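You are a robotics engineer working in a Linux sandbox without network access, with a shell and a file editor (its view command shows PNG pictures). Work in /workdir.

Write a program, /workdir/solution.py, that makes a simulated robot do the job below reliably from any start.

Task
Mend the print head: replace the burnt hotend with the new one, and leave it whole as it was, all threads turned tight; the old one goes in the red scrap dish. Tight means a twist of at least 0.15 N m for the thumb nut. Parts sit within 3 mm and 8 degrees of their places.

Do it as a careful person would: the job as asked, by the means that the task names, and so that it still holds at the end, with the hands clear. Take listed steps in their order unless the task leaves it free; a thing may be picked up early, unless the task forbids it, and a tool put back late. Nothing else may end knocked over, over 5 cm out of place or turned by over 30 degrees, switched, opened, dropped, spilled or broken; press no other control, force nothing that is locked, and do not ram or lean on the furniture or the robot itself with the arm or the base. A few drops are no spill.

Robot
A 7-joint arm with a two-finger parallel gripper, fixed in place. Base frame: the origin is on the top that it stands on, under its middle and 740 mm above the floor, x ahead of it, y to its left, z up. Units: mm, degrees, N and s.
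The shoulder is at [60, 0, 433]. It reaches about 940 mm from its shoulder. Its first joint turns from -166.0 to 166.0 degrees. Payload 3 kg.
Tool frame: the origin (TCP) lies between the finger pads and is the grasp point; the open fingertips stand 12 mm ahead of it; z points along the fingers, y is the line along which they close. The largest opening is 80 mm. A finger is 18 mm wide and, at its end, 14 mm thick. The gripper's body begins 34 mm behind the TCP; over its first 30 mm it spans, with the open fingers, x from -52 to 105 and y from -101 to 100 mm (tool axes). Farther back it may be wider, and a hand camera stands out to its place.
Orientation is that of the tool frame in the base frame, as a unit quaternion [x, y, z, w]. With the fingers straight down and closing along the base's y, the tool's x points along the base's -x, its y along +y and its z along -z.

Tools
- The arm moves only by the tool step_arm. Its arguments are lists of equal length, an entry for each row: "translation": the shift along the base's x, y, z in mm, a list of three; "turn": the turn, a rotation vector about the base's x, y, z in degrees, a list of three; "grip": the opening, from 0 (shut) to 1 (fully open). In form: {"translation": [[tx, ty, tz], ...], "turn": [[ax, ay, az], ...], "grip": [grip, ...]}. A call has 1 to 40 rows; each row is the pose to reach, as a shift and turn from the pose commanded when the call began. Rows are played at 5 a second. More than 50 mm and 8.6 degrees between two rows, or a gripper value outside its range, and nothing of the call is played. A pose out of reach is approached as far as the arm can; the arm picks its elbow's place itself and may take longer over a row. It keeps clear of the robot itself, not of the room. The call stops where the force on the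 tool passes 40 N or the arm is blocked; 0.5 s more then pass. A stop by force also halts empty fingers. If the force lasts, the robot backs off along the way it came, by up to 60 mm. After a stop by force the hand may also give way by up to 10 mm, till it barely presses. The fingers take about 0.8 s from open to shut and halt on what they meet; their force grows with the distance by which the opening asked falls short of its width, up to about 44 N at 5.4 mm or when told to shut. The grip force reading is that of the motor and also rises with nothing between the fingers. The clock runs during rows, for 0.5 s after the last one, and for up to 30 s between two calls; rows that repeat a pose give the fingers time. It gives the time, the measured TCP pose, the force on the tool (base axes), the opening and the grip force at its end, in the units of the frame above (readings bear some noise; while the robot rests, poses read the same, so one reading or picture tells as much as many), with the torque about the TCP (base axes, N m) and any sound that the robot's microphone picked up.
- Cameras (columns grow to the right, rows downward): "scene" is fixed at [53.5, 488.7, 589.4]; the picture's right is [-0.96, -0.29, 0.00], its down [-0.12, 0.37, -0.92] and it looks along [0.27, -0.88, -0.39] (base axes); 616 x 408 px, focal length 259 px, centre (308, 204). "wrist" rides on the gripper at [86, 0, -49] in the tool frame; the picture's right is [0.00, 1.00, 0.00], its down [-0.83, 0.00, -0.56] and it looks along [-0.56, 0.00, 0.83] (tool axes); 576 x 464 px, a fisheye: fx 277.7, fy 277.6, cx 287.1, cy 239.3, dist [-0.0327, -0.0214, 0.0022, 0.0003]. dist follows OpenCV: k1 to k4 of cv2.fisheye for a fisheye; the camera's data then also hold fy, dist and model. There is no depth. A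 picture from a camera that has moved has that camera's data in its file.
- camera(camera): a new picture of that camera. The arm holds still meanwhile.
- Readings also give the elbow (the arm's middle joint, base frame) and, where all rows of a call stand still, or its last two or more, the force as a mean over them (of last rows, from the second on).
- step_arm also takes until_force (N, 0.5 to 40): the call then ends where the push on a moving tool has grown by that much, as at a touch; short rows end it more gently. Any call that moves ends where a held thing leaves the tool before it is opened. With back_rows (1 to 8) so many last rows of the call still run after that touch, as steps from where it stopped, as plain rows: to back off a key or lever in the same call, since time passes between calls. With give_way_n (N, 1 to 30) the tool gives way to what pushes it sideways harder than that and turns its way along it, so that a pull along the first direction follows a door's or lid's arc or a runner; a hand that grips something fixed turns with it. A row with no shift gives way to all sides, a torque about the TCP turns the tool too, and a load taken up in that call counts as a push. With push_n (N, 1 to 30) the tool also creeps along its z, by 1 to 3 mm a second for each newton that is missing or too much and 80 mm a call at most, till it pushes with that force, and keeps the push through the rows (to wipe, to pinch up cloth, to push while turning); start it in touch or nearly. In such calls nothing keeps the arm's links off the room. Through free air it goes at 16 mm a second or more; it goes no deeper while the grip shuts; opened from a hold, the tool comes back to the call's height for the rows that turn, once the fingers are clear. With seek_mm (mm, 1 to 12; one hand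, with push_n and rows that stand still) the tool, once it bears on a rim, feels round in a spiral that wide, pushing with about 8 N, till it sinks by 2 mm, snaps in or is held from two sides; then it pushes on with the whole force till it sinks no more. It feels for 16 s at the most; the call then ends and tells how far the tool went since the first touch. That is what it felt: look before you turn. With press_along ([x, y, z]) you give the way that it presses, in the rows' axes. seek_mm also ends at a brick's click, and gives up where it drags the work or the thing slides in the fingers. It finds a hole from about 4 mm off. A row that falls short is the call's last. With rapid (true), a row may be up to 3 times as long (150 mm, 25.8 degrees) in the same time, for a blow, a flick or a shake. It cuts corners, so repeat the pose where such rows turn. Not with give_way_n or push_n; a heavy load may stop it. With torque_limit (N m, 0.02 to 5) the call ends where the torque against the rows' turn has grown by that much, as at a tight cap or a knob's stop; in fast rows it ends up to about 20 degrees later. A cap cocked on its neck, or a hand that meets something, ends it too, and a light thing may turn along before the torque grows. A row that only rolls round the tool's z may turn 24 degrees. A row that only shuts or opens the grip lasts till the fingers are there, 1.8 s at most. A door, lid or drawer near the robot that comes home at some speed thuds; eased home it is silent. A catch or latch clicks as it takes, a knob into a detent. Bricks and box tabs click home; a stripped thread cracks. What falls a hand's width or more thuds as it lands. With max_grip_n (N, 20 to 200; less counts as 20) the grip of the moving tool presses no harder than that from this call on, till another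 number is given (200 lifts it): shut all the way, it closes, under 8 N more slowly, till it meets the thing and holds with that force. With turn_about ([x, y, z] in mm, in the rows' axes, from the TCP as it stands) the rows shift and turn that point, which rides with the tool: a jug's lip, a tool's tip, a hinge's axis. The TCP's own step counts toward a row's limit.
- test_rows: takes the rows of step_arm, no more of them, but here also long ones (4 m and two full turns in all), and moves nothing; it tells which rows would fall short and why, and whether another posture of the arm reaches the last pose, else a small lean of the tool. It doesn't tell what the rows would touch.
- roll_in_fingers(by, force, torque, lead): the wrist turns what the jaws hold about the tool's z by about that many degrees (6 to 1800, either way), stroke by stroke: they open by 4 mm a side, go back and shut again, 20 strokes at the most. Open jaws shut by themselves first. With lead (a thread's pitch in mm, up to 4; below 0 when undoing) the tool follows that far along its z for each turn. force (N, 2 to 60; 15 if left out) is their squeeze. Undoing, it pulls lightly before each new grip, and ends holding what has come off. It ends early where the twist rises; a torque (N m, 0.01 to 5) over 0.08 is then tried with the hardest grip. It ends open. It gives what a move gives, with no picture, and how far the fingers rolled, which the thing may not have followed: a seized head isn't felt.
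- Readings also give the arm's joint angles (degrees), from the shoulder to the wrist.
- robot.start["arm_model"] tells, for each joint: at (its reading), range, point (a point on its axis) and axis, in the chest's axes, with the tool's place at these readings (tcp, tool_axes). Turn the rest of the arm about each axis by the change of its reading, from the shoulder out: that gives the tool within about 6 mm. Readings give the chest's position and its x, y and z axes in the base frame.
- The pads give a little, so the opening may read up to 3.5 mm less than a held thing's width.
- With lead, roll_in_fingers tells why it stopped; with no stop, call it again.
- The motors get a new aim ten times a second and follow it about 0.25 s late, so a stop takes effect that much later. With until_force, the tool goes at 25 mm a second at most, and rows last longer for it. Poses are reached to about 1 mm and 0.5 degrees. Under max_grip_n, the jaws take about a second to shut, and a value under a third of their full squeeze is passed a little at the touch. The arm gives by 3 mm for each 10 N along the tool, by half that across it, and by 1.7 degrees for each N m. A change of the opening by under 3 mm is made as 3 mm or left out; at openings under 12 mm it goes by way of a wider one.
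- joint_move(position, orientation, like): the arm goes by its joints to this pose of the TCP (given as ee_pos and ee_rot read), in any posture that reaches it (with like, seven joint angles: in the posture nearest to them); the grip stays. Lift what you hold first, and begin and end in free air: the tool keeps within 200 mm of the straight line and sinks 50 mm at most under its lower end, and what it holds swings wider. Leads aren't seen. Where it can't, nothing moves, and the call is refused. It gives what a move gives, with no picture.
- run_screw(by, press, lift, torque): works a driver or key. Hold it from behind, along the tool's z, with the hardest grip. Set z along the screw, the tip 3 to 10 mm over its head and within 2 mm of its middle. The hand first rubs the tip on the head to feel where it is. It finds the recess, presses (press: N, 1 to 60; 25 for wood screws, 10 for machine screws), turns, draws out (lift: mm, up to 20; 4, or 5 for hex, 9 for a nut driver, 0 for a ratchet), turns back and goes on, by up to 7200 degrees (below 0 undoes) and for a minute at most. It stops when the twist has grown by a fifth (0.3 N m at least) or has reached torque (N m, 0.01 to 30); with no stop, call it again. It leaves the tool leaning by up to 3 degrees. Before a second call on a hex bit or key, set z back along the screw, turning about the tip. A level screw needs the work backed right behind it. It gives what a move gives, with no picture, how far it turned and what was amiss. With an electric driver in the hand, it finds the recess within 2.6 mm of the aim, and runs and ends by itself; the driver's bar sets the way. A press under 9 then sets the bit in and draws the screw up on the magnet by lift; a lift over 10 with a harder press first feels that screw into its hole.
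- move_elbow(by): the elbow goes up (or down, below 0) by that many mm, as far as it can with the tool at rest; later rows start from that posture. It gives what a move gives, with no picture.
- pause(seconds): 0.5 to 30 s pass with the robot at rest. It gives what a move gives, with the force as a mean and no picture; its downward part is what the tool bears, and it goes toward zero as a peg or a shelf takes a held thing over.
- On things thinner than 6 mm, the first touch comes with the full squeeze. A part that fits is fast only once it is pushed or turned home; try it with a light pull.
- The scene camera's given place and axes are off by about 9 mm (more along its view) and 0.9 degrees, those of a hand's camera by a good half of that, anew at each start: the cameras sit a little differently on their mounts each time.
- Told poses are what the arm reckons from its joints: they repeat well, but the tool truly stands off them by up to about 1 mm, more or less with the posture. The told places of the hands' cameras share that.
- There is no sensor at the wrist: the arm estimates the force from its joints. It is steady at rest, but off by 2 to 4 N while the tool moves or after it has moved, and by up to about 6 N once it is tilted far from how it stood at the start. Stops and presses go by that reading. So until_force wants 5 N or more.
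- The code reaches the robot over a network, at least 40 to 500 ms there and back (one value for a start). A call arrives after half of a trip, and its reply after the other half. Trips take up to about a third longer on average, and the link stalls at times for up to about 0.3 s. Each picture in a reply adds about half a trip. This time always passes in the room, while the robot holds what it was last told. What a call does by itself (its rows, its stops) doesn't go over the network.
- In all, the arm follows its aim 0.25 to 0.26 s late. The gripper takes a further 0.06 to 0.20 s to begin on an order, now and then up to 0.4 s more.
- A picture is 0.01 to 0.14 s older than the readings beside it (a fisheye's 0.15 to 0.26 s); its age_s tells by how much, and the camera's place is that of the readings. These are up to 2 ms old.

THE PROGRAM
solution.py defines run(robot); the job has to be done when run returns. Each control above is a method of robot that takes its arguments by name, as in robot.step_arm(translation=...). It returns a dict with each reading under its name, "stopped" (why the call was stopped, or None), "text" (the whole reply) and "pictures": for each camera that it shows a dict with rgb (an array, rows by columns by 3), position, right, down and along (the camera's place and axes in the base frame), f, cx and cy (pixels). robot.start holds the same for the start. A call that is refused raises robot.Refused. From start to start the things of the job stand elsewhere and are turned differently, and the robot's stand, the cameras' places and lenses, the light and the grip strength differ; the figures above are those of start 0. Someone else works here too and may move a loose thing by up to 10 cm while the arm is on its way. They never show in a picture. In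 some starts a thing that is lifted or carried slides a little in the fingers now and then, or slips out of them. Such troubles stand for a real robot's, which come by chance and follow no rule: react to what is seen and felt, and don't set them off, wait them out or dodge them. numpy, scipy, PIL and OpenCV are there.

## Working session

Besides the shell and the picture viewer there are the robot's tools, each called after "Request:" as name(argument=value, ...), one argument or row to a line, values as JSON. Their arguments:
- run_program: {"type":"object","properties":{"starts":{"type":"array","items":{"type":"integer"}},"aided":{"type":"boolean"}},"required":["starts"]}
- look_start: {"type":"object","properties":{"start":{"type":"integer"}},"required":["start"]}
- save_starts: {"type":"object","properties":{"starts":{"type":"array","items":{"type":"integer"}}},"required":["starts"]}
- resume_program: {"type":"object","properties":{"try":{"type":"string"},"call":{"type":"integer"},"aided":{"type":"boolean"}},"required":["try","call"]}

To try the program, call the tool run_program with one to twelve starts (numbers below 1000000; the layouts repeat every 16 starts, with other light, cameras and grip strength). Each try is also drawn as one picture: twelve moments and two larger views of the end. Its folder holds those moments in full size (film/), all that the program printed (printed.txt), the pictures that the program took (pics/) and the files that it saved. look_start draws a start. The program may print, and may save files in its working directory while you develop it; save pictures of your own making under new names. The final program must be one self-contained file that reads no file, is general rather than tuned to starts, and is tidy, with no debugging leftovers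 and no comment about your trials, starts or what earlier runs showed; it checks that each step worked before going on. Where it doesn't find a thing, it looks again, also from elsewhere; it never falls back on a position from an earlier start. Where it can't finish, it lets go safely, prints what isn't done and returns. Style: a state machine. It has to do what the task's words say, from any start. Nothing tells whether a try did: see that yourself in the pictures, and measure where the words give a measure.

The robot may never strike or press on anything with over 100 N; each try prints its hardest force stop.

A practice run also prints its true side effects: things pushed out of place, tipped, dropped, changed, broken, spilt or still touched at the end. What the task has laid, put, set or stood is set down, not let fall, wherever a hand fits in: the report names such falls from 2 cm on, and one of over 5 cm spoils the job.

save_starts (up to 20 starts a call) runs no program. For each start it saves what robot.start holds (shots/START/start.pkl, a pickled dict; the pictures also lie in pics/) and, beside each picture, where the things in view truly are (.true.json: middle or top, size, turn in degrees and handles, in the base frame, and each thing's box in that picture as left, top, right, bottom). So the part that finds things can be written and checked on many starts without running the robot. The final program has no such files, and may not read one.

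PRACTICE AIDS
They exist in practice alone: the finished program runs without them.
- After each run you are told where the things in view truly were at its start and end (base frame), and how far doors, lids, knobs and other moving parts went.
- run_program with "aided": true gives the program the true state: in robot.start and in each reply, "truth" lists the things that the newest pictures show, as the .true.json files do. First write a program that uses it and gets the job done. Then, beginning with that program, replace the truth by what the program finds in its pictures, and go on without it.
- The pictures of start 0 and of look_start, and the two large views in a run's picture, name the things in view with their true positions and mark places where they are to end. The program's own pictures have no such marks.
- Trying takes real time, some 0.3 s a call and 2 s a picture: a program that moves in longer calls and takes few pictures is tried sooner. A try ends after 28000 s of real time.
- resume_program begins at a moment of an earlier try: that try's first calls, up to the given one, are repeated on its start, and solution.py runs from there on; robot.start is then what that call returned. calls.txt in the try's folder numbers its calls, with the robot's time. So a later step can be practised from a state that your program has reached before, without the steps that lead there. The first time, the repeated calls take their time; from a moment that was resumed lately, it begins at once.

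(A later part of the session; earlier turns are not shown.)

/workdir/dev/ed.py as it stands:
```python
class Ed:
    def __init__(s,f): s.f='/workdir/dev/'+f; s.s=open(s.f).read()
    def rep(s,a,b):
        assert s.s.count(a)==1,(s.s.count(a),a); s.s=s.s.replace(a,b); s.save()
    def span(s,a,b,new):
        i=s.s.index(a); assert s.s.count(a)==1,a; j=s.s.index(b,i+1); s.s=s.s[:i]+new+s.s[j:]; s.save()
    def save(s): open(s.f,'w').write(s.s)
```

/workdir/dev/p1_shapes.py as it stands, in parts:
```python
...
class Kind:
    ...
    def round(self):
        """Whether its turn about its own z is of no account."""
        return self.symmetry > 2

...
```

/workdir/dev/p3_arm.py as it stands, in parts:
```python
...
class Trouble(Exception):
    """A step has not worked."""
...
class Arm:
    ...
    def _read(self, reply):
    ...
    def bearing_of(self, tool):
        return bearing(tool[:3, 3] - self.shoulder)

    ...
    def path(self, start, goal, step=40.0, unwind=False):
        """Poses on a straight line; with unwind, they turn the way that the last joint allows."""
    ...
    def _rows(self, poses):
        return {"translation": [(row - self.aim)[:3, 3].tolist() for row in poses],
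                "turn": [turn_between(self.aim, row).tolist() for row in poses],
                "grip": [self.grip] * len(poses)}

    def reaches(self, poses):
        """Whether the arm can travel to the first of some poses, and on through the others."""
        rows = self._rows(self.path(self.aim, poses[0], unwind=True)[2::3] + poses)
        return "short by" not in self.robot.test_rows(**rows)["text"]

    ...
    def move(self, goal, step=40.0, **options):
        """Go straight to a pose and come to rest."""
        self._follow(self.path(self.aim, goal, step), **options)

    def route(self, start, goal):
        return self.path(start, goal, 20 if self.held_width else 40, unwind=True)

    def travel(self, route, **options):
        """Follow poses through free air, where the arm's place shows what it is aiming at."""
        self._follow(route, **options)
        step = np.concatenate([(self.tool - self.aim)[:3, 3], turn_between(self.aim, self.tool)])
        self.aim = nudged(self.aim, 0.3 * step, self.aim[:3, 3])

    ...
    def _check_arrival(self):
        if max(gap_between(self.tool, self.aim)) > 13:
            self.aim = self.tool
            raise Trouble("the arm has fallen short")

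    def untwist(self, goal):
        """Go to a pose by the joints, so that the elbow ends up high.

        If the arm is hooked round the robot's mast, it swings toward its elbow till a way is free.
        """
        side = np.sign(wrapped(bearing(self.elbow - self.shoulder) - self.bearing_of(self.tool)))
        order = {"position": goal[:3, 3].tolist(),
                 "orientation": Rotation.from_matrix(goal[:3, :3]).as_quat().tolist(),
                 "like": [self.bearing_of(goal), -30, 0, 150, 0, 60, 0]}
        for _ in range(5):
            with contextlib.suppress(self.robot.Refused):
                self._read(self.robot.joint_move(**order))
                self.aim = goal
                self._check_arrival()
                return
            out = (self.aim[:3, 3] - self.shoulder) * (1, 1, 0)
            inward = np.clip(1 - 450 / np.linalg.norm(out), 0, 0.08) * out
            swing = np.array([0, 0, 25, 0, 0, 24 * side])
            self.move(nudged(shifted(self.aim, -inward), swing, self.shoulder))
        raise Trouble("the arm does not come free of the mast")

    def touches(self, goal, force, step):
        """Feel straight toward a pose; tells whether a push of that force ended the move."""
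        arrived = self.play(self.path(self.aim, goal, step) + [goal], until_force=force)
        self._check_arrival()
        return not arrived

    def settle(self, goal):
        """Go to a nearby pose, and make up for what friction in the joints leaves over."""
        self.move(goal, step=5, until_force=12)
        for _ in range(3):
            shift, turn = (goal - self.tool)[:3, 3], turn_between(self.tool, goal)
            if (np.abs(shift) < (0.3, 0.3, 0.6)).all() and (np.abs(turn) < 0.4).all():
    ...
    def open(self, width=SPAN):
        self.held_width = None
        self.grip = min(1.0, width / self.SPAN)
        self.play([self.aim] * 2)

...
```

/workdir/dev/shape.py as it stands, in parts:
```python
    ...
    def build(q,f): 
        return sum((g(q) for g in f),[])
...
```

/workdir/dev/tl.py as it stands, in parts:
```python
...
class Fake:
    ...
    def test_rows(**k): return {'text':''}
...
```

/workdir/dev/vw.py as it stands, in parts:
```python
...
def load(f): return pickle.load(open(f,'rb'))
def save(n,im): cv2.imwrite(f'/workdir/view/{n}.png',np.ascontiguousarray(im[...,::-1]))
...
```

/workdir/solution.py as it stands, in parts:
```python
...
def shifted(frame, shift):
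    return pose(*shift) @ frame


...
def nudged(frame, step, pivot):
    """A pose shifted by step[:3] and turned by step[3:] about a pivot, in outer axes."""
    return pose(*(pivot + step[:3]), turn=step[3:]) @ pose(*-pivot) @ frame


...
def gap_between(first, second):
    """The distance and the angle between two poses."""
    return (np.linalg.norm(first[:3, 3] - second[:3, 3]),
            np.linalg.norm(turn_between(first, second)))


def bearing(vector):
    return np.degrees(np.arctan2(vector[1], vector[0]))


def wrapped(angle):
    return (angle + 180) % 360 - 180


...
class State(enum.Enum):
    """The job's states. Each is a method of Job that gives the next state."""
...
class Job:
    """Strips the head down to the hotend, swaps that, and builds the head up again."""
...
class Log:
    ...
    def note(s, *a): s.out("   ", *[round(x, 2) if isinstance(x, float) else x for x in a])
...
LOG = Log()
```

View /workdir/runs/052_start191/film.png

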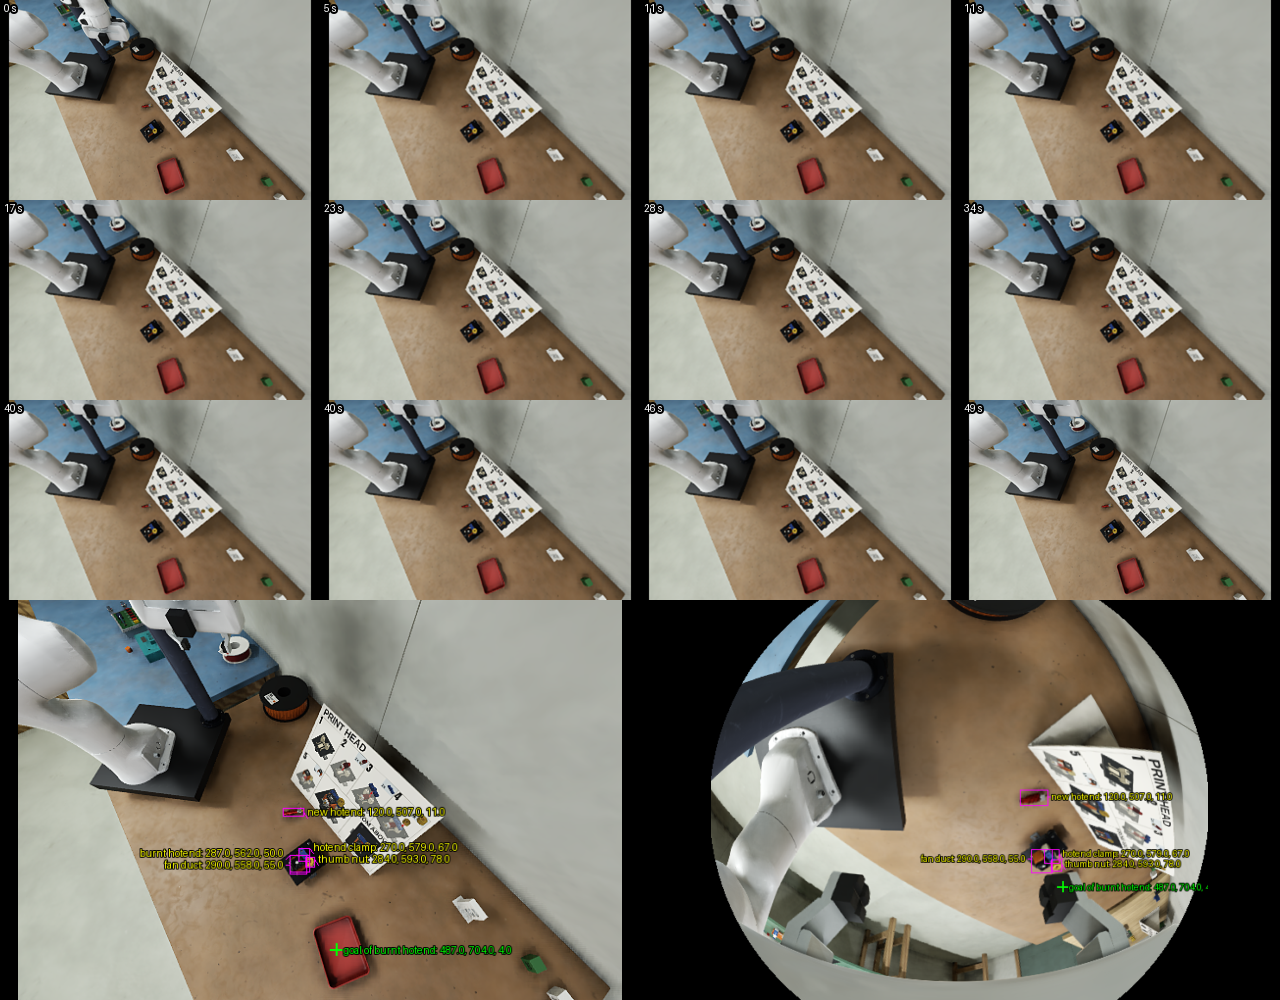

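Request:
save_starts(
  starts=[191],
)

```text
shots/191: start.pkl, pics/000_scene.true.json, pics/000_wrist.true.json
```

```bash
cd /workdir/dev; cat > t19.py <<'EOF'
import pickle,glob,numpy as np,os
np.set_printoptions(precision=0,suppress=True,linewidth=200)
rows=[]
for f in glob.glob('/workdir/shots/*/start.pkl'):
    s=pickle.load(open(f,'rb')); rows.append((int(f.split('/')[3]),s))
print(len(rows))
for n,s in sorted(rows,key=lambda r:r[0]):
    j=np.array(s['joint angles'])
    if abs(j[2])>20 or n in(0,191): print(n,np.array(s['ee_pos']),j,np.array(s['elbow']),'scene',np.array(s['pictures']['scene']['position']))
s=dict(rows)[191]; print(s['arm_model']); print(s['text'][:1500])
EOF
python t19.py; for f in /workdir/runs/0[345]*/log.txt; do head -1 $f | awk -v f=$f '{for(i=1;i<=NF;i++) if($i=="J3" && ($(i+1)>20||$(i+1)<-20)) print f,$0}'; done | cut -c15-150 | sort -u -t_ -k2,2 | head -40
```

```text
54
0 [ 456. -225.  273.] [-30.  -0.   0. 146.   0.  35. -30.] [131. -40. 749.] scene [ 54. 489. 589.]
13 [-23. 452. 368.] [ 54. -15.  46. 140.  14.  51.  90.] [ -3.  15. 753.] scene [395. 507. 745.]
16 [ 461. -151.  323.] [ 20. -14. -41. 148. -14.  43. -11.] [ 62. -57. 755.] scene [ 54. 490. 587.]
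27 [-138.  465.  373.] [ 59.  -5.  53. 131.   5.  52. 109.] [ 13.  51. 752.] scene [391. 500. 585.]
39 [  4. 452. 308.] [ 58.  -6.  39. 144.   6.  40.  93.] [ 32.  54. 754.] scene [215. 648. 583.]
138 [-240.  506.  310.] [  8. -48. 102. 114.  53.  65.  87.] [-195.   46.  632.] scene [ 393. -642.  747.]
150 [ 50. 401. 353.] [ 68. -21.  24. 151.  11.  48.  83.] [ 13. -26. 755.] scene [397. 645. 743.]
157 [-74. 404. 374.] [ 81. -19.  27. 146.  11.  52. 100.] [ 17. -26. 756.] scene [215. 648. 743.]
191 [-79. 326. 318.] [ 50. -52.  66. 157.  54.  63.  73.] [-144. -127.  654.] scene [395. 649. 743.]
{'at': [50.2, -51.79, 66.43, 157.35, 53.77, 63.31, 73.39], 'range': [[-164.0, 164.0], [-99.0, 99.0], [-164.0, 164.0], [6.0, 174.0], [-164.0, 164.0], [-33.0, 179.0], [-209.0, 119.0]], 'point': [[60.0, 0.0, 0.0], [60.0, 0.0, 0.0], [-98.9, -190.8, 195.5], [-144.0, -126.7, 221.4], [-104.0, 242.1, 92.2], [-104.0, 242.1, 92.2], [-79.1, 326.4, -14.8]], 'axis': [[0.0, 0.0, 1.0], [-0.7683, 0.6401, 0.0], [-0.5029, -0.6037, 0.6186], [-0.6701, -0.1797, -0.7202], [0.2538, 0.8563, -0.4499], [-0.9587, 0.2844, 0.0004], [-0.0006, -0.0006, -1.0]], 'slides': [False, False, False, False, False, False, False], 'tcp': [-79.1, 326.3, -114.8], 'tool_axes': [[-1.0, -0.0016, 0.0006], [-0.0016, 1.0, -0.0006], [-0.0006, -0.0006, -1.0]]}
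clock: 0.0
ee_pos: [-79.2, 326.3, 318.0]
ee_rot: [-0.001, 1.0, 0.0, 0.0]
ft_force: [0.0, 0.0, 0.0]
moment: [0.0, 0.0, 0.0]
width: 80.0
grip_force: 0.1
joint angles: [50.2, -51.8, 66.4, 157.3, 53.8, 63.3, 73.4]
elbow: [-143.9, -126.9, 653.9]
chest position: [-0.1, -0.1, 433.0]
chest axes: [[1.0, 0.0004, 0.0], [-0.0004, 1.0, 0.0], [0.0, 0.0, 1.0]]
039_start102/log.txt         . 0 0.0 [ 68.7 433.6 355.6] yaw 0 J3 22.2 J7 83.2 F [0. 0. 0.] w 80.0 
039_start106/log.txt         . 0 0.0 [-187.7  427.9  305.6] yaw 0 J3 91.7 J7 -198.7 F [0.5 0.  0.5] w 80.1 
041_start112/log.txt         . 0 0.0 [ 454.  -172.7  333.3] yaw 0 J3 -38.1 J7 -14.1 F [0.  0.1 0. ] w 79.9 
041_start113/log.txt         . 0 0.0 [  4.2 503.  376.4] yaw 0 J3 23.4 J7 94.8 F [0. 0. 0.] w 79.9 
042_start127/log.txt         . 0 0.0 [ 44.7 437.  275.9] yaw 0 J3 21.2 J7 90.3 F [0. 0. 0.] w 80.0 
042_start129/log.txt         . 0 0.0 [ 25.8 394.9 302.9] yaw 0 J3 36.0 J7 83.7 F [-0.1  0.1  0. ] w 80.0 
030_start13/log.txt         . 0 0.0 [-23.2 452.4 367.9] yaw 0 J3 46.1 J7 89.9 F [0.  0.1 0. ] w 80.0 
042_start135/log.txt         . 0 0.0 [ 39.9 442.5 295.3] yaw 0 J3 30.1 J7 89.0 F [0. 0. 0.] w 79.9 
043_start138/log.txt         . 0 0.0 [-240.4  506.4  309.9] yaw 0 J3 102.5 J7 87.3 F [ 0.   0.  -0.1] w 80.0 
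043_start139/log.txt         . 0 0.0 [-145.8  348.1  298.2] yaw 0 J3 100.4 J7 -193.2 F [ 0.1  0.  -0.1] w 80.0 
043_start143/log.txt         . 0 0.0 [ 29.8 471.3 361.7] yaw 0 J3 40.6 J7 87.2 F [-0.1  0.   0. ] w 80.0 
048_start171/log.txt         . 0 0.0 [-252.2  499.8  304.8] yaw 0 J3 102.8 J7 88.2 F [0. 0. 0.] w 80.2 
051_start174/log.txt         . 0 0.0 [477.1 -87.5 306. ] yaw 0 J3 -26.9 J7 -6.5 F [ 0.2 -0.3  0. ] w 80.1 
051_start177/log.txt         . 0 0.0 [ -6.8 403.3 333.7] yaw 0 J3 49.2 J7 81.5 F [-0.3  0.  -0.1] w 79.9 
051_start182/log.txt         . 0 0.0 [-145.8  302.8  360.7] yaw 0 J3 113.7 J7 -189.3 F [-0.1  0.   0.1] w 80.0 
051_start183/log.txt         . 0 0.0 [-261.8  494.7  292.7] yaw 0 J3 104.3 J7 88.9 F [0.1 0.1 0. ] w 80.1 
052_start187/log.txt         . 0 0.0 [-23.3 450.9 353.1] yaw 0 J3 59.2 J7 85.6 F [-0.3  0.3  0.3] w 80.0 
052_start189/log.txt         . 0 0.0 [-147.7  462.6  366.1] yaw 0 J3 59.3 J7 110.3 F [-0.1  0.   0. ] w 80.0 
052_start191/log.txt         . 0 0.0 [-79.2 326.3 318. ] yaw 0 J3 66.4 J7 73.4 F [0. 0. 0.] w 80.0 
050_start2000/log.txt         . 0 0.0 [ 456.7 -163.8  334.9] yaw 0 J3 -37.9 J7 -12.7 F [ 0.   0.  -0.1] w 80.0 
048_start27/log.txt         . 0 0.0 [-138.3  464.9  372.9] yaw 0 J3 53.3 J7 109.0 F [-0.1  0.   0. ] w 80.0 
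040_start99/log.txt         . 0 0.0 [-181.4  425.7  296.4] yaw 0 J3 90.9 J7 -198.7 F [ 0.   0.  -0.2] w 79.9 
```

Request:
save_starts(
  starts=[200,201,202,203,204,205,206,207,208,209,210,211,212,213,214,215,216,217,218,219],
)

```text
shots/200: start.pkl, pics/000_scene.true.json, pics/000_wrist.true.json
shots/201: start.pkl, pics/000_scene.true.json, pics/000_wrist.true.json
shots/202: start.pkl, pics/000_scene.true.json, pics/000_wrist.true.json
shots/203: start.pkl, pics/000_scene.true.json, pics/000_wrist.true.json
shots/204: start.pkl, pics/000_scene.true.json, pics/000_wrist.true.json
shots/205: start.pkl, pics/000_scene.true.json, pics/000_wrist.true.json
shots/206: start.pkl, pics/000_scene.true.json, pics/000_wrist.true.json
shots/207: start.pkl, pics/000_scene.true.json, pics/000_wrist.true.json
shots/208: start.pkl, pics/000_scene.true.json, pics/000_wrist.true.json
shots/209: start.pkl, pics/000_scene.true.json, pics/000_wrist.true.json
shots/210: start.pkl, pics/000_scene.true.json, pics/000_wrist.true.json
shots/211: start.pkl, pics/000_scene.true.json, pics/000_wrist.true.json
shots/212: start.pkl, pics/000_scene.true.json, pics/000_wrist.true.json
shots/213: start.pkl, pics/000_scene.true.json, pics/000_wrist.true.json
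shots/214: start.pkl, pics/000_scene.true.json, pics/000_wrist.true.json
shots/215: start.pkl, pics/000_scene.true.json, pics/000_wrist.true.json
shots/216: start.pkl, pics/000_scene.true.json, pics/000_wrist.true.json
shots/217: start.pkl, pics/000_scene.true.json, pics/000_wrist.true.json
shots/218: start.pkl, pics/000_scene.true.json, pics/000_wrist.true.json
shots/219: start.pkl, pics/000_scene.true.json, pics/000_wrist.true.json
```

Request:
save_starts(
  starts=[220,221,222,223,224,225,226,227,228,229,230,231,232,233,234,235,236,237,238,239],
)

```text
shots/220: start.pkl, pics/000_scene.true.json, pics/000_wrist.true.json
shots/221: start.pkl, pics/000_scene.true.json, pics/000_wrist.true.json
shots/222: start.pkl, pics/000_scene.true.json, pics/000_wrist.true.json
shots/223: start.pkl, pics/000_scene.true.json, pics/000_wrist.true.json
shots/224: start.pkl, pics/000_scene.true.json, pics/000_wrist.true.json
shots/225: start.pkl, pics/000_scene.true.json, pics/000_wrist.true.json
shots/226: start.pkl, pics/000_scene.true.json, pics/000_wrist.true.json
shots/227: start.pkl, pics/000_scene.true.json, pics/000_wrist.true.json
shots/228: start.pkl, pics/000_scene.true.json, pics/000_wrist.true.json
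shots/229: start.pkl, pics/000_scene.true.json, pics/000_wrist.true.json
shots/230: start.pkl, pics/000_scene.true.json, pics/000_wrist.true.json
shots/231: start.pkl, pics/000_scene.true.json, pics/000_wrist.true.json
shots/232: start.pkl, pics/000_scene.true.json, pics/000_wrist.true.json
shots/233: start.pkl, pics/000_scene.true.json, pics/000_wrist.true.json
shots/234: start.pkl, pics/000_scene.true.json, pics/000_wrist.true.json
shots/235: start.pkl, pics/000_scene.true.json, pics/000_wrist.true.json
shots/236: start.pkl, pics/000_scene.true.json, pics/000_wrist.true.json
shots/237: start.pkl, pics/000_scene.true.json, pics/000_wrist.true.json
shots/238: start.pkl, pics/000_scene.true.json, pics/000_wrist.true.json
shots/239: start.pkl, pics/000_scene.true.json, pics/000_wrist.true.json
```

Request:
save_starts(
  starts=[240,241,242,243,244,245,246,247,248,249,250,251,252,253,254,255,256,257,258,259],
)

```text
shots/240: start.pkl, pics/000_scene.true.json, pics/000_wrist.true.json
shots/241: start.pkl, pics/000_scene.true.json, pics/000_wrist.true.json
shots/242: start.pkl, pics/000_scene.true.json, pics/000_wrist.true.json
shots/243: start.pkl, pics/000_scene.true.json, pics/000_wrist.true.json
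shots/244: start.pkl, pics/000_scene.true.json, pics/000_wrist.true.json
shots/245: start.pkl, pics/000_scene.true.json, pics/000_wrist.true.json
shots/246: start.pkl, pics/000_scene.true.json, pics/000_wrist.true.json
shots/247: start.pkl, pics/000_scene.true.json, pics/000_wrist.true.json
shots/248: start.pkl, pics/000_scene.true.json, pics/000_wrist.true.json
shots/249: start.pkl, pics/000_scene.true.json, pics/000_wrist.true.json
shots/250: start.pkl, pics/000_scene.true.json, pics/000_wrist.true.json
shots/251: start.pkl, pics/000_scene.true.json, pics/000_wrist.true.json
shots/252: start.pkl, pics/000_scene.true.json, pics/000_wrist.true.json
shots/253: start.pkl, pics/000_scene.true.json, pics/000_wrist.true.json
shots/254: start.pkl, pics/000_scene.true.json, pics/000_wrist.true.json
shots/255: start.pkl, pics/000_scene.true.json, pics/000_wrist.true.json
shots/256: start.pkl, pics/000_scene.true.json, pics/000_wrist.true.json
shots/257: start.pkl, pics/000_scene.true.json, pics/000_wrist.true.json
shots/258: start.pkl, pics/000_scene.true.json, pics/000_wrist.true.json
shots/259: start.pkl, pics/000_scene.true.json, pics/000_wrist.true.json
```

Request:
save_starts(
  starts=[260,261,262,263,264,265,266,267,268,269,270,271,272,273,274,275,276,277,278,279],
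)

```text
shots/260: start.pkl, pics/000_scene.true.json, pics/000_wrist.true.json
shots/261: start.pkl, pics/000_scene.true.json, pics/000_wrist.true.json
shots/262: start.pkl, pics/000_scene.true.json, pics/000_wrist.true.json
shots/263: start.pkl, pics/000_scene.true.json, pics/000_wrist.true.json
shots/264: start.pkl, pics/000_scene.true.json, pics/000_wrist.true.json
shots/265: start.pkl, pics/000_scene.true.json, pics/000_wrist.true.json
shots/266: start.pkl, pics/000_scene.true.json, pics/000_wrist.true.json
shots/267: start.pkl, pics/000_scene.true.json, pics/000_wrist.true.json
shots/268: start.pkl, pics/000_scene.true.json, pics/000_wrist.true.json
shots/269: start.pkl, pics/000_scene.true.json, pics/000_wrist.true.json
shots/270: start.pkl, pics/000_scene.true.json, pics/000_wrist.true.json
shots/271: start.pkl, pics/000_scene.true.json, pics/000_wrist.true.json
shots/272: start.pkl, pics/000_scene.true.json, pics/000_wrist.true.json
shots/273: start.pkl, pics/000_scene.true.json, pics/000_wrist.true.json
shots/274: start.pkl, pics/000_scene.true.json, pics/000_wrist.true.json
shots/275: start.pkl, pics/000_scene.true.json, pics/000_wrist.true.json
shots/276: start.pkl, pics/000_scene.true.json, pics/000_wrist.true.json
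shots/277: start.pkl, pics/000_scene.true.json, pics/000_wrist.true.json
shots/278: start.pkl, pics/000_scene.true.json, pics/000_wrist.true.json
shots/279: start.pkl, pics/000_scene.true.json, pics/000_wrist.true.json
```

Request:
save_starts(
  starts=[280,281,282,283,284,285,286,287,288,289,290,291,292,293,294,295,296,297,298,181],
)

```text
shots/280: start.pkl, pics/000_scene.true.json, pics/000_wrist.true.json
shots/281: start.pkl, pics/000_scene.true.json, pics/000_wrist.true.json
shots/282: start.pkl, pics/000_scene.true.json, pics/000_wrist.true.json
shots/283: start.pkl, pics/000_scene.true.json, pics/000_wrist.true.json
shots/284: start.pkl, pics/000_scene.true.json, pics/000_wrist.true.json
shots/285: start.pkl, pics/000_scene.true.json, pics/000_wrist.true.json
shots/286: start.pkl, pics/000_scene.true.json, pics/000_wrist.true.json
shots/287: start.pkl, pics/000_scene.true.json, pics/000_wrist.true.json
shots/288: start.pkl, pics/000_scene.true.json, pics/000_wrist.true.json
shots/289: start.pkl, pics/000_scene.true.json, pics/000_wrist.true.json
shots/290: start.pkl, pics/000_scene.true.json, pics/000_wrist.true.json
shots/291: start.pkl, pics/000_scene.true.json, pics/000_wrist.true.json
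shots/292: start.pkl, pics/000_scene.true.json, pics/000_wrist.true.json
shots/293: start.pkl, pics/000_scene.true.json, pics/000_wrist.true.json
shots/294: start.pkl, pics/000_scene.true.json, pics/000_wrist.true.json
shots/295: start.pkl, pics/000_scene.true.json, pics/000_wrist.true.json
shots/296: start.pkl, pics/000_scene.true.json, pics/000_wrist.true.json
shots/297: start.pkl, pics/000_scene.true.json, pics/000_wrist.true.json
shots/298: start.pkl, pics/000_scene.true.json, pics/000_wrist.true.json
shots/181: start.pkl, pics/000_scene.true.json, pics/000_wrist.true.json
```

```bash
cd /workdir/dev; cat > t19.py <<'EOF'
import pickle,glob,numpy as np,os,sys
np.set_printoptions(precision=0,suppress=True,linewidth=200)
lo=int(sys.argv[1]); k=0
for n in sorted(int(f.split('/')[3]) for f in glob.glob('/workdir/shots/*/start.pkl')):
    if n<lo: continue
    s=pickle.load(open(f'/workdir/shots/{n}/start.pkl','rb')); k+=1
    j=np.array(s['joint angles']); b=[round(float(np.percentile(p['rgb'].max(2),70))) for p in s['pictures'].values()]
    if abs(j[2])>30 or min(b)<30 or abs(j[6]+45)>150: print(n,n%16,np.array(s['ee_pos']),j,np.array(s['elbow']),b,np.array(s['pictures']['scene']['position']))
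print(k)
EOF
python t19.py 181
```

```text
181 5 [ 59. 494. 298.] [ 90.   2.   0. 138.   0.  40.  90.] [ 60.  95. 745.] [2, 2] [396. 645. 583.]
191 15 [-79. 326. 318.] [ 50. -52.  66. 157.  54.  63.  73.] [-144. -127.  654.] [175, 152] [395. 649. 743.]
203 11 [-19. 387. 298.] [ 69. -16.  34. 156.  14.  39.  91.] [ 10.  -3. 756.] [170, 139] [220. 644. 583.]
207 15 [  8. 442. 310.] [ 58.  -8.  39. 146.   8.  41.  91.] [ 25.  42. 755.] [160, 166] [ 403. -490.  747.]
213 5 [323. 362. 270.] [ 53.  -1.   1. 147.   0.  34.  54.] [106.  63. 750.] [3, 2] [ 52. 647. 742.]
217 9 [496. -34. 274.] [ 33.  -4. -38. 149.  -4.  34.  -2.] [125. -18. 753.] [166, 139] [401. 492. 584.]
239 15 [-138.  401.  311.] [118.  -6.  -2. 146.  -0.  41. 117.] [ 41.  42. 756.] [148, 136] [396. 645. 743.]
244 4 [-40. 435. 323.] [ 59. -11.  44. 145.  11.  43.  95.] [ 10.  28. 754.] [184, 172] [216. 650. 742.]
252 12 [-164.  366.  298.] [  25.   59.   98.  144.  -65.   70. -194.] [266. 185. 606.] [170, 136] [391. 501. 585.]
257 1 [-214.  454.  287.] [  44.   52.   84.  126.  -60.   65. -200.] [188. 234. 621.] [163, 128] [395. 498. 743.]
259 3 [-29. 394. 273.] [ 56. -12.  49. 155.  16.  34.  91.] [  1.  25. 753.] [175, 165] [ 404. -638.  750.]
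267 11 [-149.  462.  283.] [127.   6. -12. 136.   2.  39. 113.] [  6. 101. 739.] [194, 144] [393. 651. 584.]
273 1 [-77. 425. 347.] [ 71. -13.  36. 144.  10.  47. 100.] [ 12.  10. 756.] [139, 133] [394. 503. 743.]
275 3 [-56. 377. 275.] [ 71. -12.  38. 156.  14.  34.  97.] [ 11.  14. 756.] [176, 140] [218. 648. 740.]
277 5 [-161.  441.  346.] [ 82.  -3.  34. 135.   3.  48. 115.] [ 21.  55. 752.] [159, 152] [391. 654. 586.]
278 6 [-247.  502.  297.] [  8. -49. 103. 114.  55.  65.  87.] [-201.   44.  624.] [168, 161] [216. 503. 743.]
279 7 [ 23. 417. 331.] [ 56. -17.  40. 150.  16.  45.  83.] [ -3.   1. 753.] [184, 183] [ 396. -641.  746.]
280 8 [ 493. -244.  271.] [-77.   9.  47. 137. -11.  37. -22.] [143. -88. 736.] [154, 127] [ 57. 495. 585.]
283 11 [-46. 407. 284.] [ 44. -14.  63. 151.  21.  38.  89.] [-22.  23. 748.] [137, 160] [393. 646. 585.]
284 12 [-138.  541.  364.] [126.   9. -17. 118.   3.  54. 108.] [  3. 118. 732.] [194, 177] [213. 503. 584.]
288 0 [475. -96. 307.] [ 21. -11. -35. 150. -10.  40.  -6.] [ 81. -43. 756.] [169, 152] [228. 491. 589.]
293 5 [-98. 399. 343.] [ 93. -14.  19. 147.   6.  46. 107.] [ 33.  -1. 759.] [178, 150] [395. 502. 743.]
296 8 [ 486. -146.  339.] [ 21. -12. -40. 144. -10.  46. -11.] [ 77. -50. 755.] [134, 121] [  52. -638.  592.]
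101
```

```bash
cd /workdir/dev; cat build.py; python - <<'EOF'
import pickle,numpy as np,cv2
from vw import save
ims=[]
for n in (181,213):
    s=pickle.load(open(f'/workdir/shots/{n}/start.pkl','rb'))
    for k,p in s['pictures'].items():
        a=p['rgb'].astype(np.float32); print(n,k,a.mean((0,1)),a.std(),a.max())
        b=cv2.GaussianBlur(a,(0,0),3); b=(b-b.min())/(b.max()-b.min())*255
        ims.append(cv2.resize(b,(400,300)).astype(np.uint8))
save('a',np.vstack([np.hstack(ims[:2]),np.hstack(ims[2:])]))
EOF
```

```text
import sys,glob,re
src=''.join(open(f).read() for f in sorted(glob.glob('/workdir/dev/p[1-9]_*.py')))
if 'final' in sys.argv: src=''.join(l for l in src.splitlines(True) if not l.rstrip().endswith('# dev'))
else: src+=open('/workdir/dev/log.py').read()
compile(src,'solution.py','exec'); open('/workdir/solution.py','w').write(src); print(len(src.splitlines()),'lines')
181 scene [1.1188885 1.0993403 1.0895722] 0.9668434 6.0
181 wrist [1.2685958 1.2788329 1.3177644] 0.97995317 6.0
213 scene [1.4494923 1.4848843 1.496252 ] 1.6209285 12.0
213 wrist [1.0681199 1.1250187 1.1538852] 1.0560966 7.0
```

View /workdir/view/a.png

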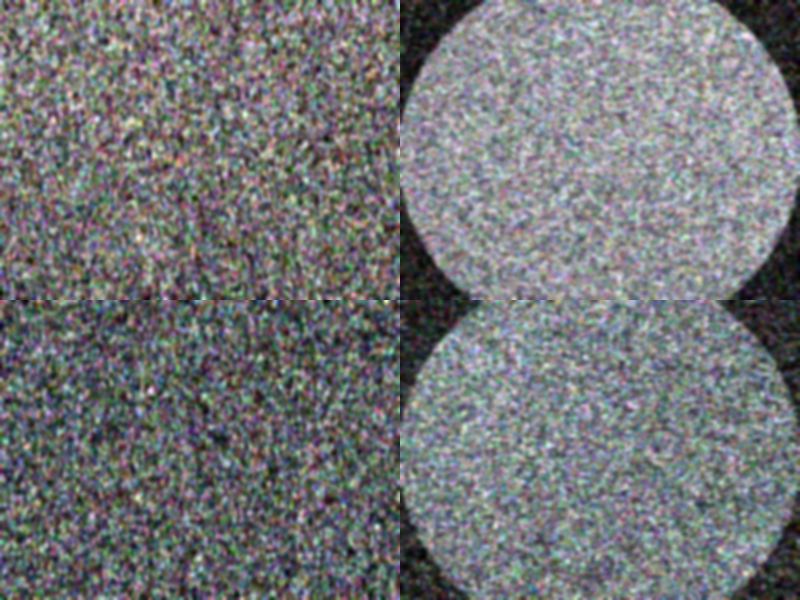

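```bash
cd /workdir/dev; cat > x4.py <<'EOF'
from ed import Ed
e=Ed('p3_arm.py')
e.span('    def untwist(self, goal):','    def touches(','''    def untwist(self, goal):
        """Go to a pose in free air by the joints, so that the elbow ends up high.

        Where that is refused, the hand goes ahead if it can. If it can't, the arm is hooked round
        the robot's mast, and swings toward its elbow till a way is free.
        """
        side = np.sign(wrapped(bearing(self.elbow - self.shoulder) - self.bearing_of(self.tool)))
        order = {"position": goal[:3, 3].tolist(),
                 "orientation": Rotation.from_matrix(goal[:3, :3]).as_quat().tolist(),
                 "like": [self.bearing_of(goal), -30, 0, 150, 0, 60, 0]}
        for _ in range(6):
            try:  # dev
                self._read(self.robot.joint_move(**order)); self.aim = goal; self._check_arrival(); return  # dev
            except self.robot.Refused as why:  # dev
                LOG.note("refused", why, self.joints, self.reaches([goal]), self.robot.test_rows(**self._rows(self.path(self.aim, goal, unwind=True)))["text"])  # dev
            with contextlib.suppress(self.robot.Refused):
                self._read(self.robot.joint_move(**order))
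                self.aim = goal
                self._check_arrival()
                return
            if max(gap_between(self.aim, goal)) < 13:
                return
            if self.reaches([goal]):
                self.travel(self.route(self.aim, goal))
                continue
            out = (self.aim[:3, 3] - self.shoulder) * (1, 1, 0)
            inward = np.clip(1 - 450 / np.linalg.norm(out), 0, 0.08) * out
            swing = np.array([0, 0, 25, 0, 0, 24 * side])
            self.move(nudged(shifted(self.aim, -inward), swing, self.shoulder))
        raise Trouble("the arm does not come free of the mast")

''')
EOF
python x4.py; cat > short.sh <<'EOF'
python /workdir/dev/build.py
cat >> /workdir/solution.py <<'E2'


def _end(self):
    print("measured; joints", self.arm.joints, "elbow", self.arm.elbow)
    return State.END
Job.survey = _end
E2
EOF
sh short.sh
```

```text
2240 lines
```

Request:
run_program(
  starts=[191,239,252,257,267,278,280,283,284,293],
  aided=true,
)

```text
start 191: the program ran to its end; ended at 53 s after 110 calls; force stops 0; side effects: none; picture: runs/059_start191/film.png
truly, at the start (base frame, mm): new hotend middle [120.0, 507.0, 11.0], turned -162.0 degrees; hotend clamp middle [270.0, 579.0, 67.0], turned 45.0 degrees; thumb nut middle [284.0, 593.0, 78.0], turned 45.0 degrees; fan duct middle [290.0, 558.0, 55.0], turned 45.0 degrees; burnt hotend middle [287.0, 562.0, 50.0], turned 45.0 degrees; red scrap dish inside top [487.0, 704.0, 4.0], turned 27.0 degrees; filament spool middle [-369.0, 383.0, 32.0], turned 45.0 degrees
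truly, at the end (base frame, mm): new hotend middle [120.0, 507.0, 11.0], turned -162.0 degrees; hotend clamp middle [270.0, 579.0, 67.0], turned 45.0 degrees; thumb nut middle [284.0, 593.0, 78.0], turned 45.0 degrees; fan duct middle [290.0, 558.0, 55.0], turned 45.0 degrees; burnt hotend middle [287.0, 562.0, 50.0], turned 45.0 degrees; red scrap dish inside top [487.0, 704.0, 4.0], turned 27.0 degrees
print head, find_head: the arm has fallen short
print head, find_head: the arm has fallen short
print head, find_head: the arm has fallen short
print head, find_head: the arm has fallen short
print head, find_head: the arm has fallen short
print head, find_head: the arm has fallen short
print head, find_head: the arm has fallen short
print head, find_head: the arm has fallen short
print head, find_head: the arm has fallen short
print head, find_head: the arm has fallen short
print head, find_head: the arm has fallen short
print head, find_head: the arm has fallen short
Not done: the burnt hotend is on its seat.
Not done: the new hotend is on the table.

start 239: the program ran to its end; ended at 12 s after 14 calls; force stops 0; side effects: none; picture: runs/059_start239/film.png
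truly, at the start (base frame, mm): new hotend middle [120.0, 507.0, 11.0], turned -162.0 degrees; hotend clamp middle [270.0, 579.0, 67.0], turned 45.0 degrees; thumb nut middle [284.0, 593.0, 78.0], turned 45.0 degrees; fan duct middle [290.0, 558.0, 55.0], turned 45.0 degrees; burnt hotend middle [287.0, 562.0, 50.0], turned 45.0 degrees; red scrap dish inside top [487.0, 704.0, 4.0], turned 27.0 degrees; filament spool middle [-369.0, 383.0, 32.0], turned 45.0 degrees; leaflet middle [71.0, 691.0, 133.0], turned 46.0 degrees
truly, at the end (base frame, mm): new hotend middle [120.0, 507.0, 11.0], turned -162.0 degrees; hotend clamp middle [270.0, 579.0, 67.0], turned 45.0 degrees; thumb nut middle [284.0, 593.0, 78.0], turned 45.0 degrees; fan duct middle [290.0, 558.0, 55.0], turned 45.0 degrees; burnt hotend middle [287.0, 562.0, 50.0], turned 45.0 degrees; red scrap dish inside top [487.0, 704.0, 4.0], turned 27.0 degrees; filament spool middle [-369.0, 383.0, 32.0], turned 45.0 degrees; leaflet middle [71.0, 691.0, 133.0], turned 46.0 degrees
print head, find_head: the arm was held up (stopped in row 2: the arm was blocked (arm near the robot's body); the commanded pose is now the measured one)
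print head, find_head: the arm was held up (stopped in row 2: the arm was blocked (arm near the robot's body); the commanded pose is now the measured one)
print head, find_head: the arm was held up (stopped in row 1: the arm was blocked (arm near the robot's body); the commanded pose is now the measured one)
print head, find_head: the arm was held up (stopped in row 2: the arm was blocked (arm near the robot's body); the commanded pose is now the measured one)
print head, find_head: the arm was held up (stopped in row 1: the arm was blocked (arm near the robot's body); the commanded pose is now the measured one)
print head, find_head: the arm was held up (stopped in row 1: the arm was blocked (arm near the robot's body); the commanded pose is now the measured one)
print head, find_head: the arm was held up (stopped in row 1: the arm was blocked (arm near the robot's body); the commanded pose is now the measured one)
print head, find_head: the arm was held up (stopped in row 1: the arm was blocked (arm near the robot's body); the commanded pose is now the measured one)
print head, find_head: the arm was held up (stopped in row 1: the arm was blocked (arm near the robot's body); the commanded pose is now the measured one)
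print head, find_head: the arm was held up (stopped in row 1: the arm was blocked (arm near the robot's body); the commanded pose is now the measured one)
print head, find_head: the arm was held up (stopped in row 1: the arm was blocked (arm near the robot's body); the commanded pose is now the measured one)
print head, find_head: the arm was held up (stopped in row 1: the arm was blocked (arm near the robot's body); the commanded pose is now the measured one)
Not done: the burnt hotend is on its seat.
Not done: the new hotend is on the table.

start 252: the program ran to its end; ended at 39 s after 21 calls; force stops 0; side effects: none; picture: runs/059_start252/film.png
truly, at the start (base frame, mm): new hotend middle [78.0, 435.0, 11.0], turned 170.0 degrees; hotend clamp middle [164.0, 543.0, 67.0], turned 45.0 degrees; thumb nut middle [178.0, 557.0, 78.0], turned 45.0 degrees; fan duct middle [184.0, 523.0, 55.0], turned 45.0 degrees; burnt hotend middle [181.0, 526.0, 50.0], turned 45.0 degrees; red scrap dish inside top [274.0, 789.0, 4.0], turned 55.0 degrees; leaflet middle [-92.0, 624.0, 133.0], turned 36.0 degrees; filament spool middle [-475.0, 347.0, 32.0], turned 45.0 degrees
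truly, at the end (base frame, mm): new hotend middle [78.0, 435.0, 11.0], turned 170.0 degrees; hotend clamp middle [164.0, 543.0, 67.0], turned 45.0 degrees; thumb nut middle [178.0, 557.0, 78.0], turned 45.0 degrees; fan duct middle [184.0, 523.0, 55.0], turned 45.0 degrees; burnt hotend middle [181.0, 526.0, 50.0], turned 45.0 degrees; red scrap dish inside top [274.0, 789.0, 4.0], turned 55.0 degrees; leaflet middle [-92.0, 624.0, 133.0], turned 36.0 degrees; red scrap dish middle [274.0, 789.0, 14.0], turned 55.0 degrees
measured; joints [59.6, 33.0, 15.6, 128.1, -23.5, 21.3, -107.0] elbow [162.1, 217.0, 655.0]

start 257: the program ran to its end; ended at 33 s after 21 calls; force stops 0; side effects: none; picture: runs/059_start257/film.png
truly, at the start (base frame, mm): new hotend middle [17.0, 559.0, 11.0], turned -78.0 degrees; hotend clamp middle [164.0, 543.0, 67.0], turned 45.0 degrees; thumb nut middle [178.0, 557.0, 78.0], turned 45.0 degrees; fan duct middle [184.0, 523.0, 55.0], turned 45.0 degrees; burnt hotend middle [181.0, 526.0, 50.0], turned 45.0 degrees; red scrap dish inside top [327.0, 551.0, 4.0], turned 60.0 degrees; filament spool middle [-475.0, 347.0, 32.0], turned 45.0 degrees
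truly, at the end (base frame, mm): new hotend middle [17.0, 559.0, 11.0], turned -78.0 degrees; hotend clamp middle [164.0, 543.0, 67.0], turned 45.0 degrees; thumb nut middle [178.0, 557.0, 78.0], turned 45.0 degrees; fan duct middle [184.0, 523.0, 55.0], turned 45.0 degrees; burnt hotend middle [181.0, 526.0, 50.0], turned 45.0 degrees; red scrap dish inside top [327.0, 551.0, 4.0], turned 60.0 degrees; red scrap dish middle [327.0, 551.0, 14.0], turned 60.0 degrees; leaflet middle [29.0, 830.0, 133.0], turned 46.0 degrees
measured; joints [61.6, 32.9, 14.8, 128.0, -22.2, 21.3, -107.1] elbow [154.9, 219.9, 655.0]

start 267: the program ran to its end; ended at 32 s after 19 calls; force stops 0; side effects: none; picture: runs/059_start267/film.png
truly, at the start (base frame, mm): new hotend middle [48.0, 363.0, 11.0], turned 24.0 degrees; hotend clamp middle [128.0, 578.0, 67.0], turned 45.0 degrees; thumb nut middle [143.0, 593.0, 78.0], turned 45.0 degrees; fan duct middle [149.0, 558.0, 55.0], turned 45.0 degrees; burnt hotend middle [145.0, 562.0, 50.0], turned 45.0 degrees; red scrap dish inside top [343.0, 750.0, 4.0], turned 74.0 degrees; leaflet middle [-59.0, 682.0, 133.0], turned 51.0 degrees; filament spool middle [-510.0, 382.0, 32.0], turned 45.0 degrees
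truly, at the end (base frame, mm): new hotend middle [48.0, 363.0, 11.0], turned 24.0 degrees; hotend clamp middle [128.0, 578.0, 67.0], turned 45.0 degrees; thumb nut middle [143.0, 593.0, 78.0], turned 45.0 degrees; fan duct middle [149.0, 558.0, 55.0], turned 45.0 degrees; burnt hotend middle [145.0, 562.0, 50.0], turned 45.0 degrees; red scrap dish inside top [343.0, 750.0, 4.0], turned 74.0 degrees; leaflet middle [-59.0, 682.0, 133.0], turned 51.0 degrees; red scrap dish middle [343.0, 750.0, 14.0], turned 74.0 degrees
measured; joints [104.7, 36.3, -20.4, 123.1, 28.8, 25.3, -140.6] elbow [24.8, 249.1, 642.1]

start 278: the program ran to its end; ended at 44 s after 33 calls; force stops 0; side effects: none; picture: runs/059_start278/film.png
truly, at the start (base frame, mm): new hotend middle [78.0, 475.0, 11.0], turned -159.0 degrees; hotend clamp middle [128.0, 578.0, 67.0], turned 45.0 degrees; thumb nut middle [143.0, 593.0, 78.0], turned 45.0 degrees; fan duct middle [149.0, 558.0, 55.0], turned 45.0 degrees; burnt hotend middle [145.0, 562.0, 50.0], turned 45.0 degrees; red scrap dish inside top [256.0, 643.0, 4.0], turned 62.0 degrees; filament spool middle [-510.0, 382.0, 32.0], turned 45.0 degrees; leaflet middle [-15.0, 742.0, 133.0], turned 50.0 degrees
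truly, at the end (base frame, mm): new hotend middle [78.0, 475.0, 11.0], turned -159.0 degrees; hotend clamp middle [128.0, 578.0, 67.0], turned 45.0 degrees; thumb nut middle [143.0, 593.0, 78.0], turned 45.0 degrees; fan duct middle [149.0, 558.0, 55.0], turned 45.0 degrees; burnt hotend middle [145.0, 562.0, 50.0], turned 45.0 degrees; red scrap dish inside top [256.0, 643.0, 4.0], turned 62.0 degrees; red scrap dish middle [256.0, 643.0, 14.0], turned 62.0 degrees; leaflet middle [-15.0, 742.0, 133.0], turned 50.0 degrees; stepper motor middle [511.0, 733.0, 31.0], turned 35.0 degrees
measured; joints [63.4, 35.7, 16.7, 123.1, -24.1, 24.2, -103.1] elbow [149.9, 233.1, 644.0]

start 280: the program ran to its end; ended at 28 s after 21 calls; force stops 0; side effects: none; picture: runs/059_start280/film.png
truly, at the start (base frame, mm): new hotend middle [485.0, 101.0, 11.0], turned -13.0 degrees; hotend clamp middle [600.0, 218.0, 67.0], turned 0.0 degrees; thumb nut middle [620.0, 218.0, 78.0], turned 0.0 degrees; fan duct middle [600.0, 189.0, 55.0], turned 0.0 degrees; burnt hotend middle [600.0, 194.0, 50.0], turned 0.0 degrees; red scrap dish inside top [826.0, 132.0, 4.0], turned 27.0 degrees
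truly, at the end (base frame, mm): new hotend middle [485.0, 101.0, 11.0], turned -13.0 degrees; hotend clamp middle [600.0, 218.0, 67.0], turned 0.0 degrees; thumb nut middle [620.0, 218.0, 78.0], turned 0.0 degrees; fan duct middle [600.0, 189.0, 55.0], turned 0.0 degrees; burnt hotend middle [600.0, 194.0, 50.0], turned 0.0 degrees; leaflet middle [512.0, 406.0, 133.0], turned -6.0 degrees; red scrap dish middle [826.0, 132.0, 14.0], turned 27.0 degrees
measured; joints [-6.8, 38.4, 24.6, 120.8, -34.3, 27.6, -116.0] elbow [317.1, 4.0, 634.0]

start 283: the program ran to its end; ended at 25 s after 19 calls; force stops 0; side effects: none; picture: runs/059_start283/film.png
truly, at the start (base frame, mm): new hotend middle [48.0, 363.0, 11.0], turned 24.0 degrees; hotend clamp middle [128.0, 578.0, 67.0], turned 45.0 degrees; thumb nut middle [143.0, 593.0, 78.0], turned 45.0 degrees; fan duct middle [149.0, 558.0, 55.0], turned 45.0 degrees; burnt hotend middle [145.0, 562.0, 50.0], turned 45.0 degrees; red scrap dish inside top [343.0, 750.0, 4.0], turned 74.0 degrees; leaflet middle [-59.0, 682.0, 133.0], turned 51.0 degrees
truly, at the end (base frame, mm): new hotend middle [48.0, 363.0, 11.0], turned 24.0 degrees; hotend clamp middle [128.0, 578.0, 67.0], turned 45.0 degrees; thumb nut middle [143.0, 593.0, 78.0], turned 45.0 degrees; fan duct middle [149.0, 558.0, 55.0], turned 45.0 degrees; burnt hotend middle [145.0, 562.0, 50.0], turned 45.0 degrees; red scrap dish inside top [343.0, 750.0, 4.0], turned 74.0 degrees; leaflet middle [-59.0, 682.0, 133.0], turned 51.0 degrees; red scrap dish middle [343.0, 750.0, 14.0], turned 74.0 degrees
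measured; joints [59.9, 36.6, 19.5, 122.2, -27.8, 25.4, -100.8] elbow [161.9, 231.2, 640.0]

start 284: the program ran to its end; ended at 26 s after 19 calls; force stops 0; side effects: none; picture: runs/059_start284/film.png
truly, at the start (base frame, mm): new hotend middle [78.0, 435.0, 11.0], turned 170.0 degrees; hotend clamp middle [164.0, 543.0, 67.0], turned 45.0 degrees; thumb nut middle [178.0, 557.0, 78.0], turned 45.0 degrees; fan duct middle [184.0, 523.0, 55.0], turned 45.0 degrees; burnt hotend middle [181.0, 526.0, 50.0], turned 45.0 degrees; red scrap dish inside top [274.0, 789.0, 4.0], turned 55.0 degrees; leaflet middle [-92.0, 624.0, 133.0], turned 36.0 degrees
truly, at the end (base frame, mm): new hotend middle [78.0, 435.0, 11.0], turned 170.0 degrees; hotend clamp middle [164.0, 543.0, 67.0], turned 45.0 degrees; thumb nut middle [178.0, 557.0, 78.0], turned 45.0 degrees; fan duct middle [184.0, 523.0, 55.0], turned 45.0 degrees; burnt hotend middle [181.0, 526.0, 50.0], turned 45.0 degrees; red scrap dish inside top [274.0, 789.0, 4.0], turned 55.0 degrees; leaflet middle [-92.0, 624.0, 133.0], turned 36.0 degrees; red scrap dish middle [274.0, 789.0, 14.0], turned 55.0 degrees
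measured; joints [102.0, 34.2, -20.8, 127.6, 30.7, 23.0, -146.1] elbow [37.7, 242.1, 651.1]

start 293: the program ran to its end; ended at 27 s after 19 calls; force stops 0; side effects: none; picture: runs/059_start293/film.png
truly, at the start (base frame, mm): new hotend middle [27.0, 523.0, 11.0], turned -135.0 degrees; hotend clamp middle [164.0, 614.0, 67.0], turned 45.0 degrees; thumb nut middle [178.0, 628.0, 78.0], turned 45.0 degrees; fan duct middle [185.0, 593.0, 55.0], turned 45.0 degrees; burnt hotend middle [181.0, 597.0, 50.0], turned 45.0 degrees; red scrap dish inside top [324.0, 768.0, 4.0], turned 60.0 degrees
truly, at the end (base frame, mm): new hotend middle [27.0, 523.0, 11.0], turned -135.0 degrees; hotend clamp middle [164.0, 614.0, 67.0], turned 45.0 degrees; thumb nut middle [178.0, 628.0, 78.0], turned 45.0 degrees; fan duct middle [185.0, 593.0, 55.0], turned 45.0 degrees; burnt hotend middle [181.0, 597.0, 50.0], turned 45.0 degrees; red scrap dish inside top [324.0, 768.0, 4.0], turned 60.0 degrees; red scrap dish middle [324.0, 768.0, 14.0], turned 60.0 degrees; leaflet middle [0.0, 805.0, 133.0], turned 58.0 degrees; stepper motor middle [547.0, 769.0, 31.0], turned 35.0 degrees
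measured; joints [78.5, 38.8, 0.2, 113.6, -0.2, 27.6, -123.1] elbow [112.0, 257.1, 627.0]
```

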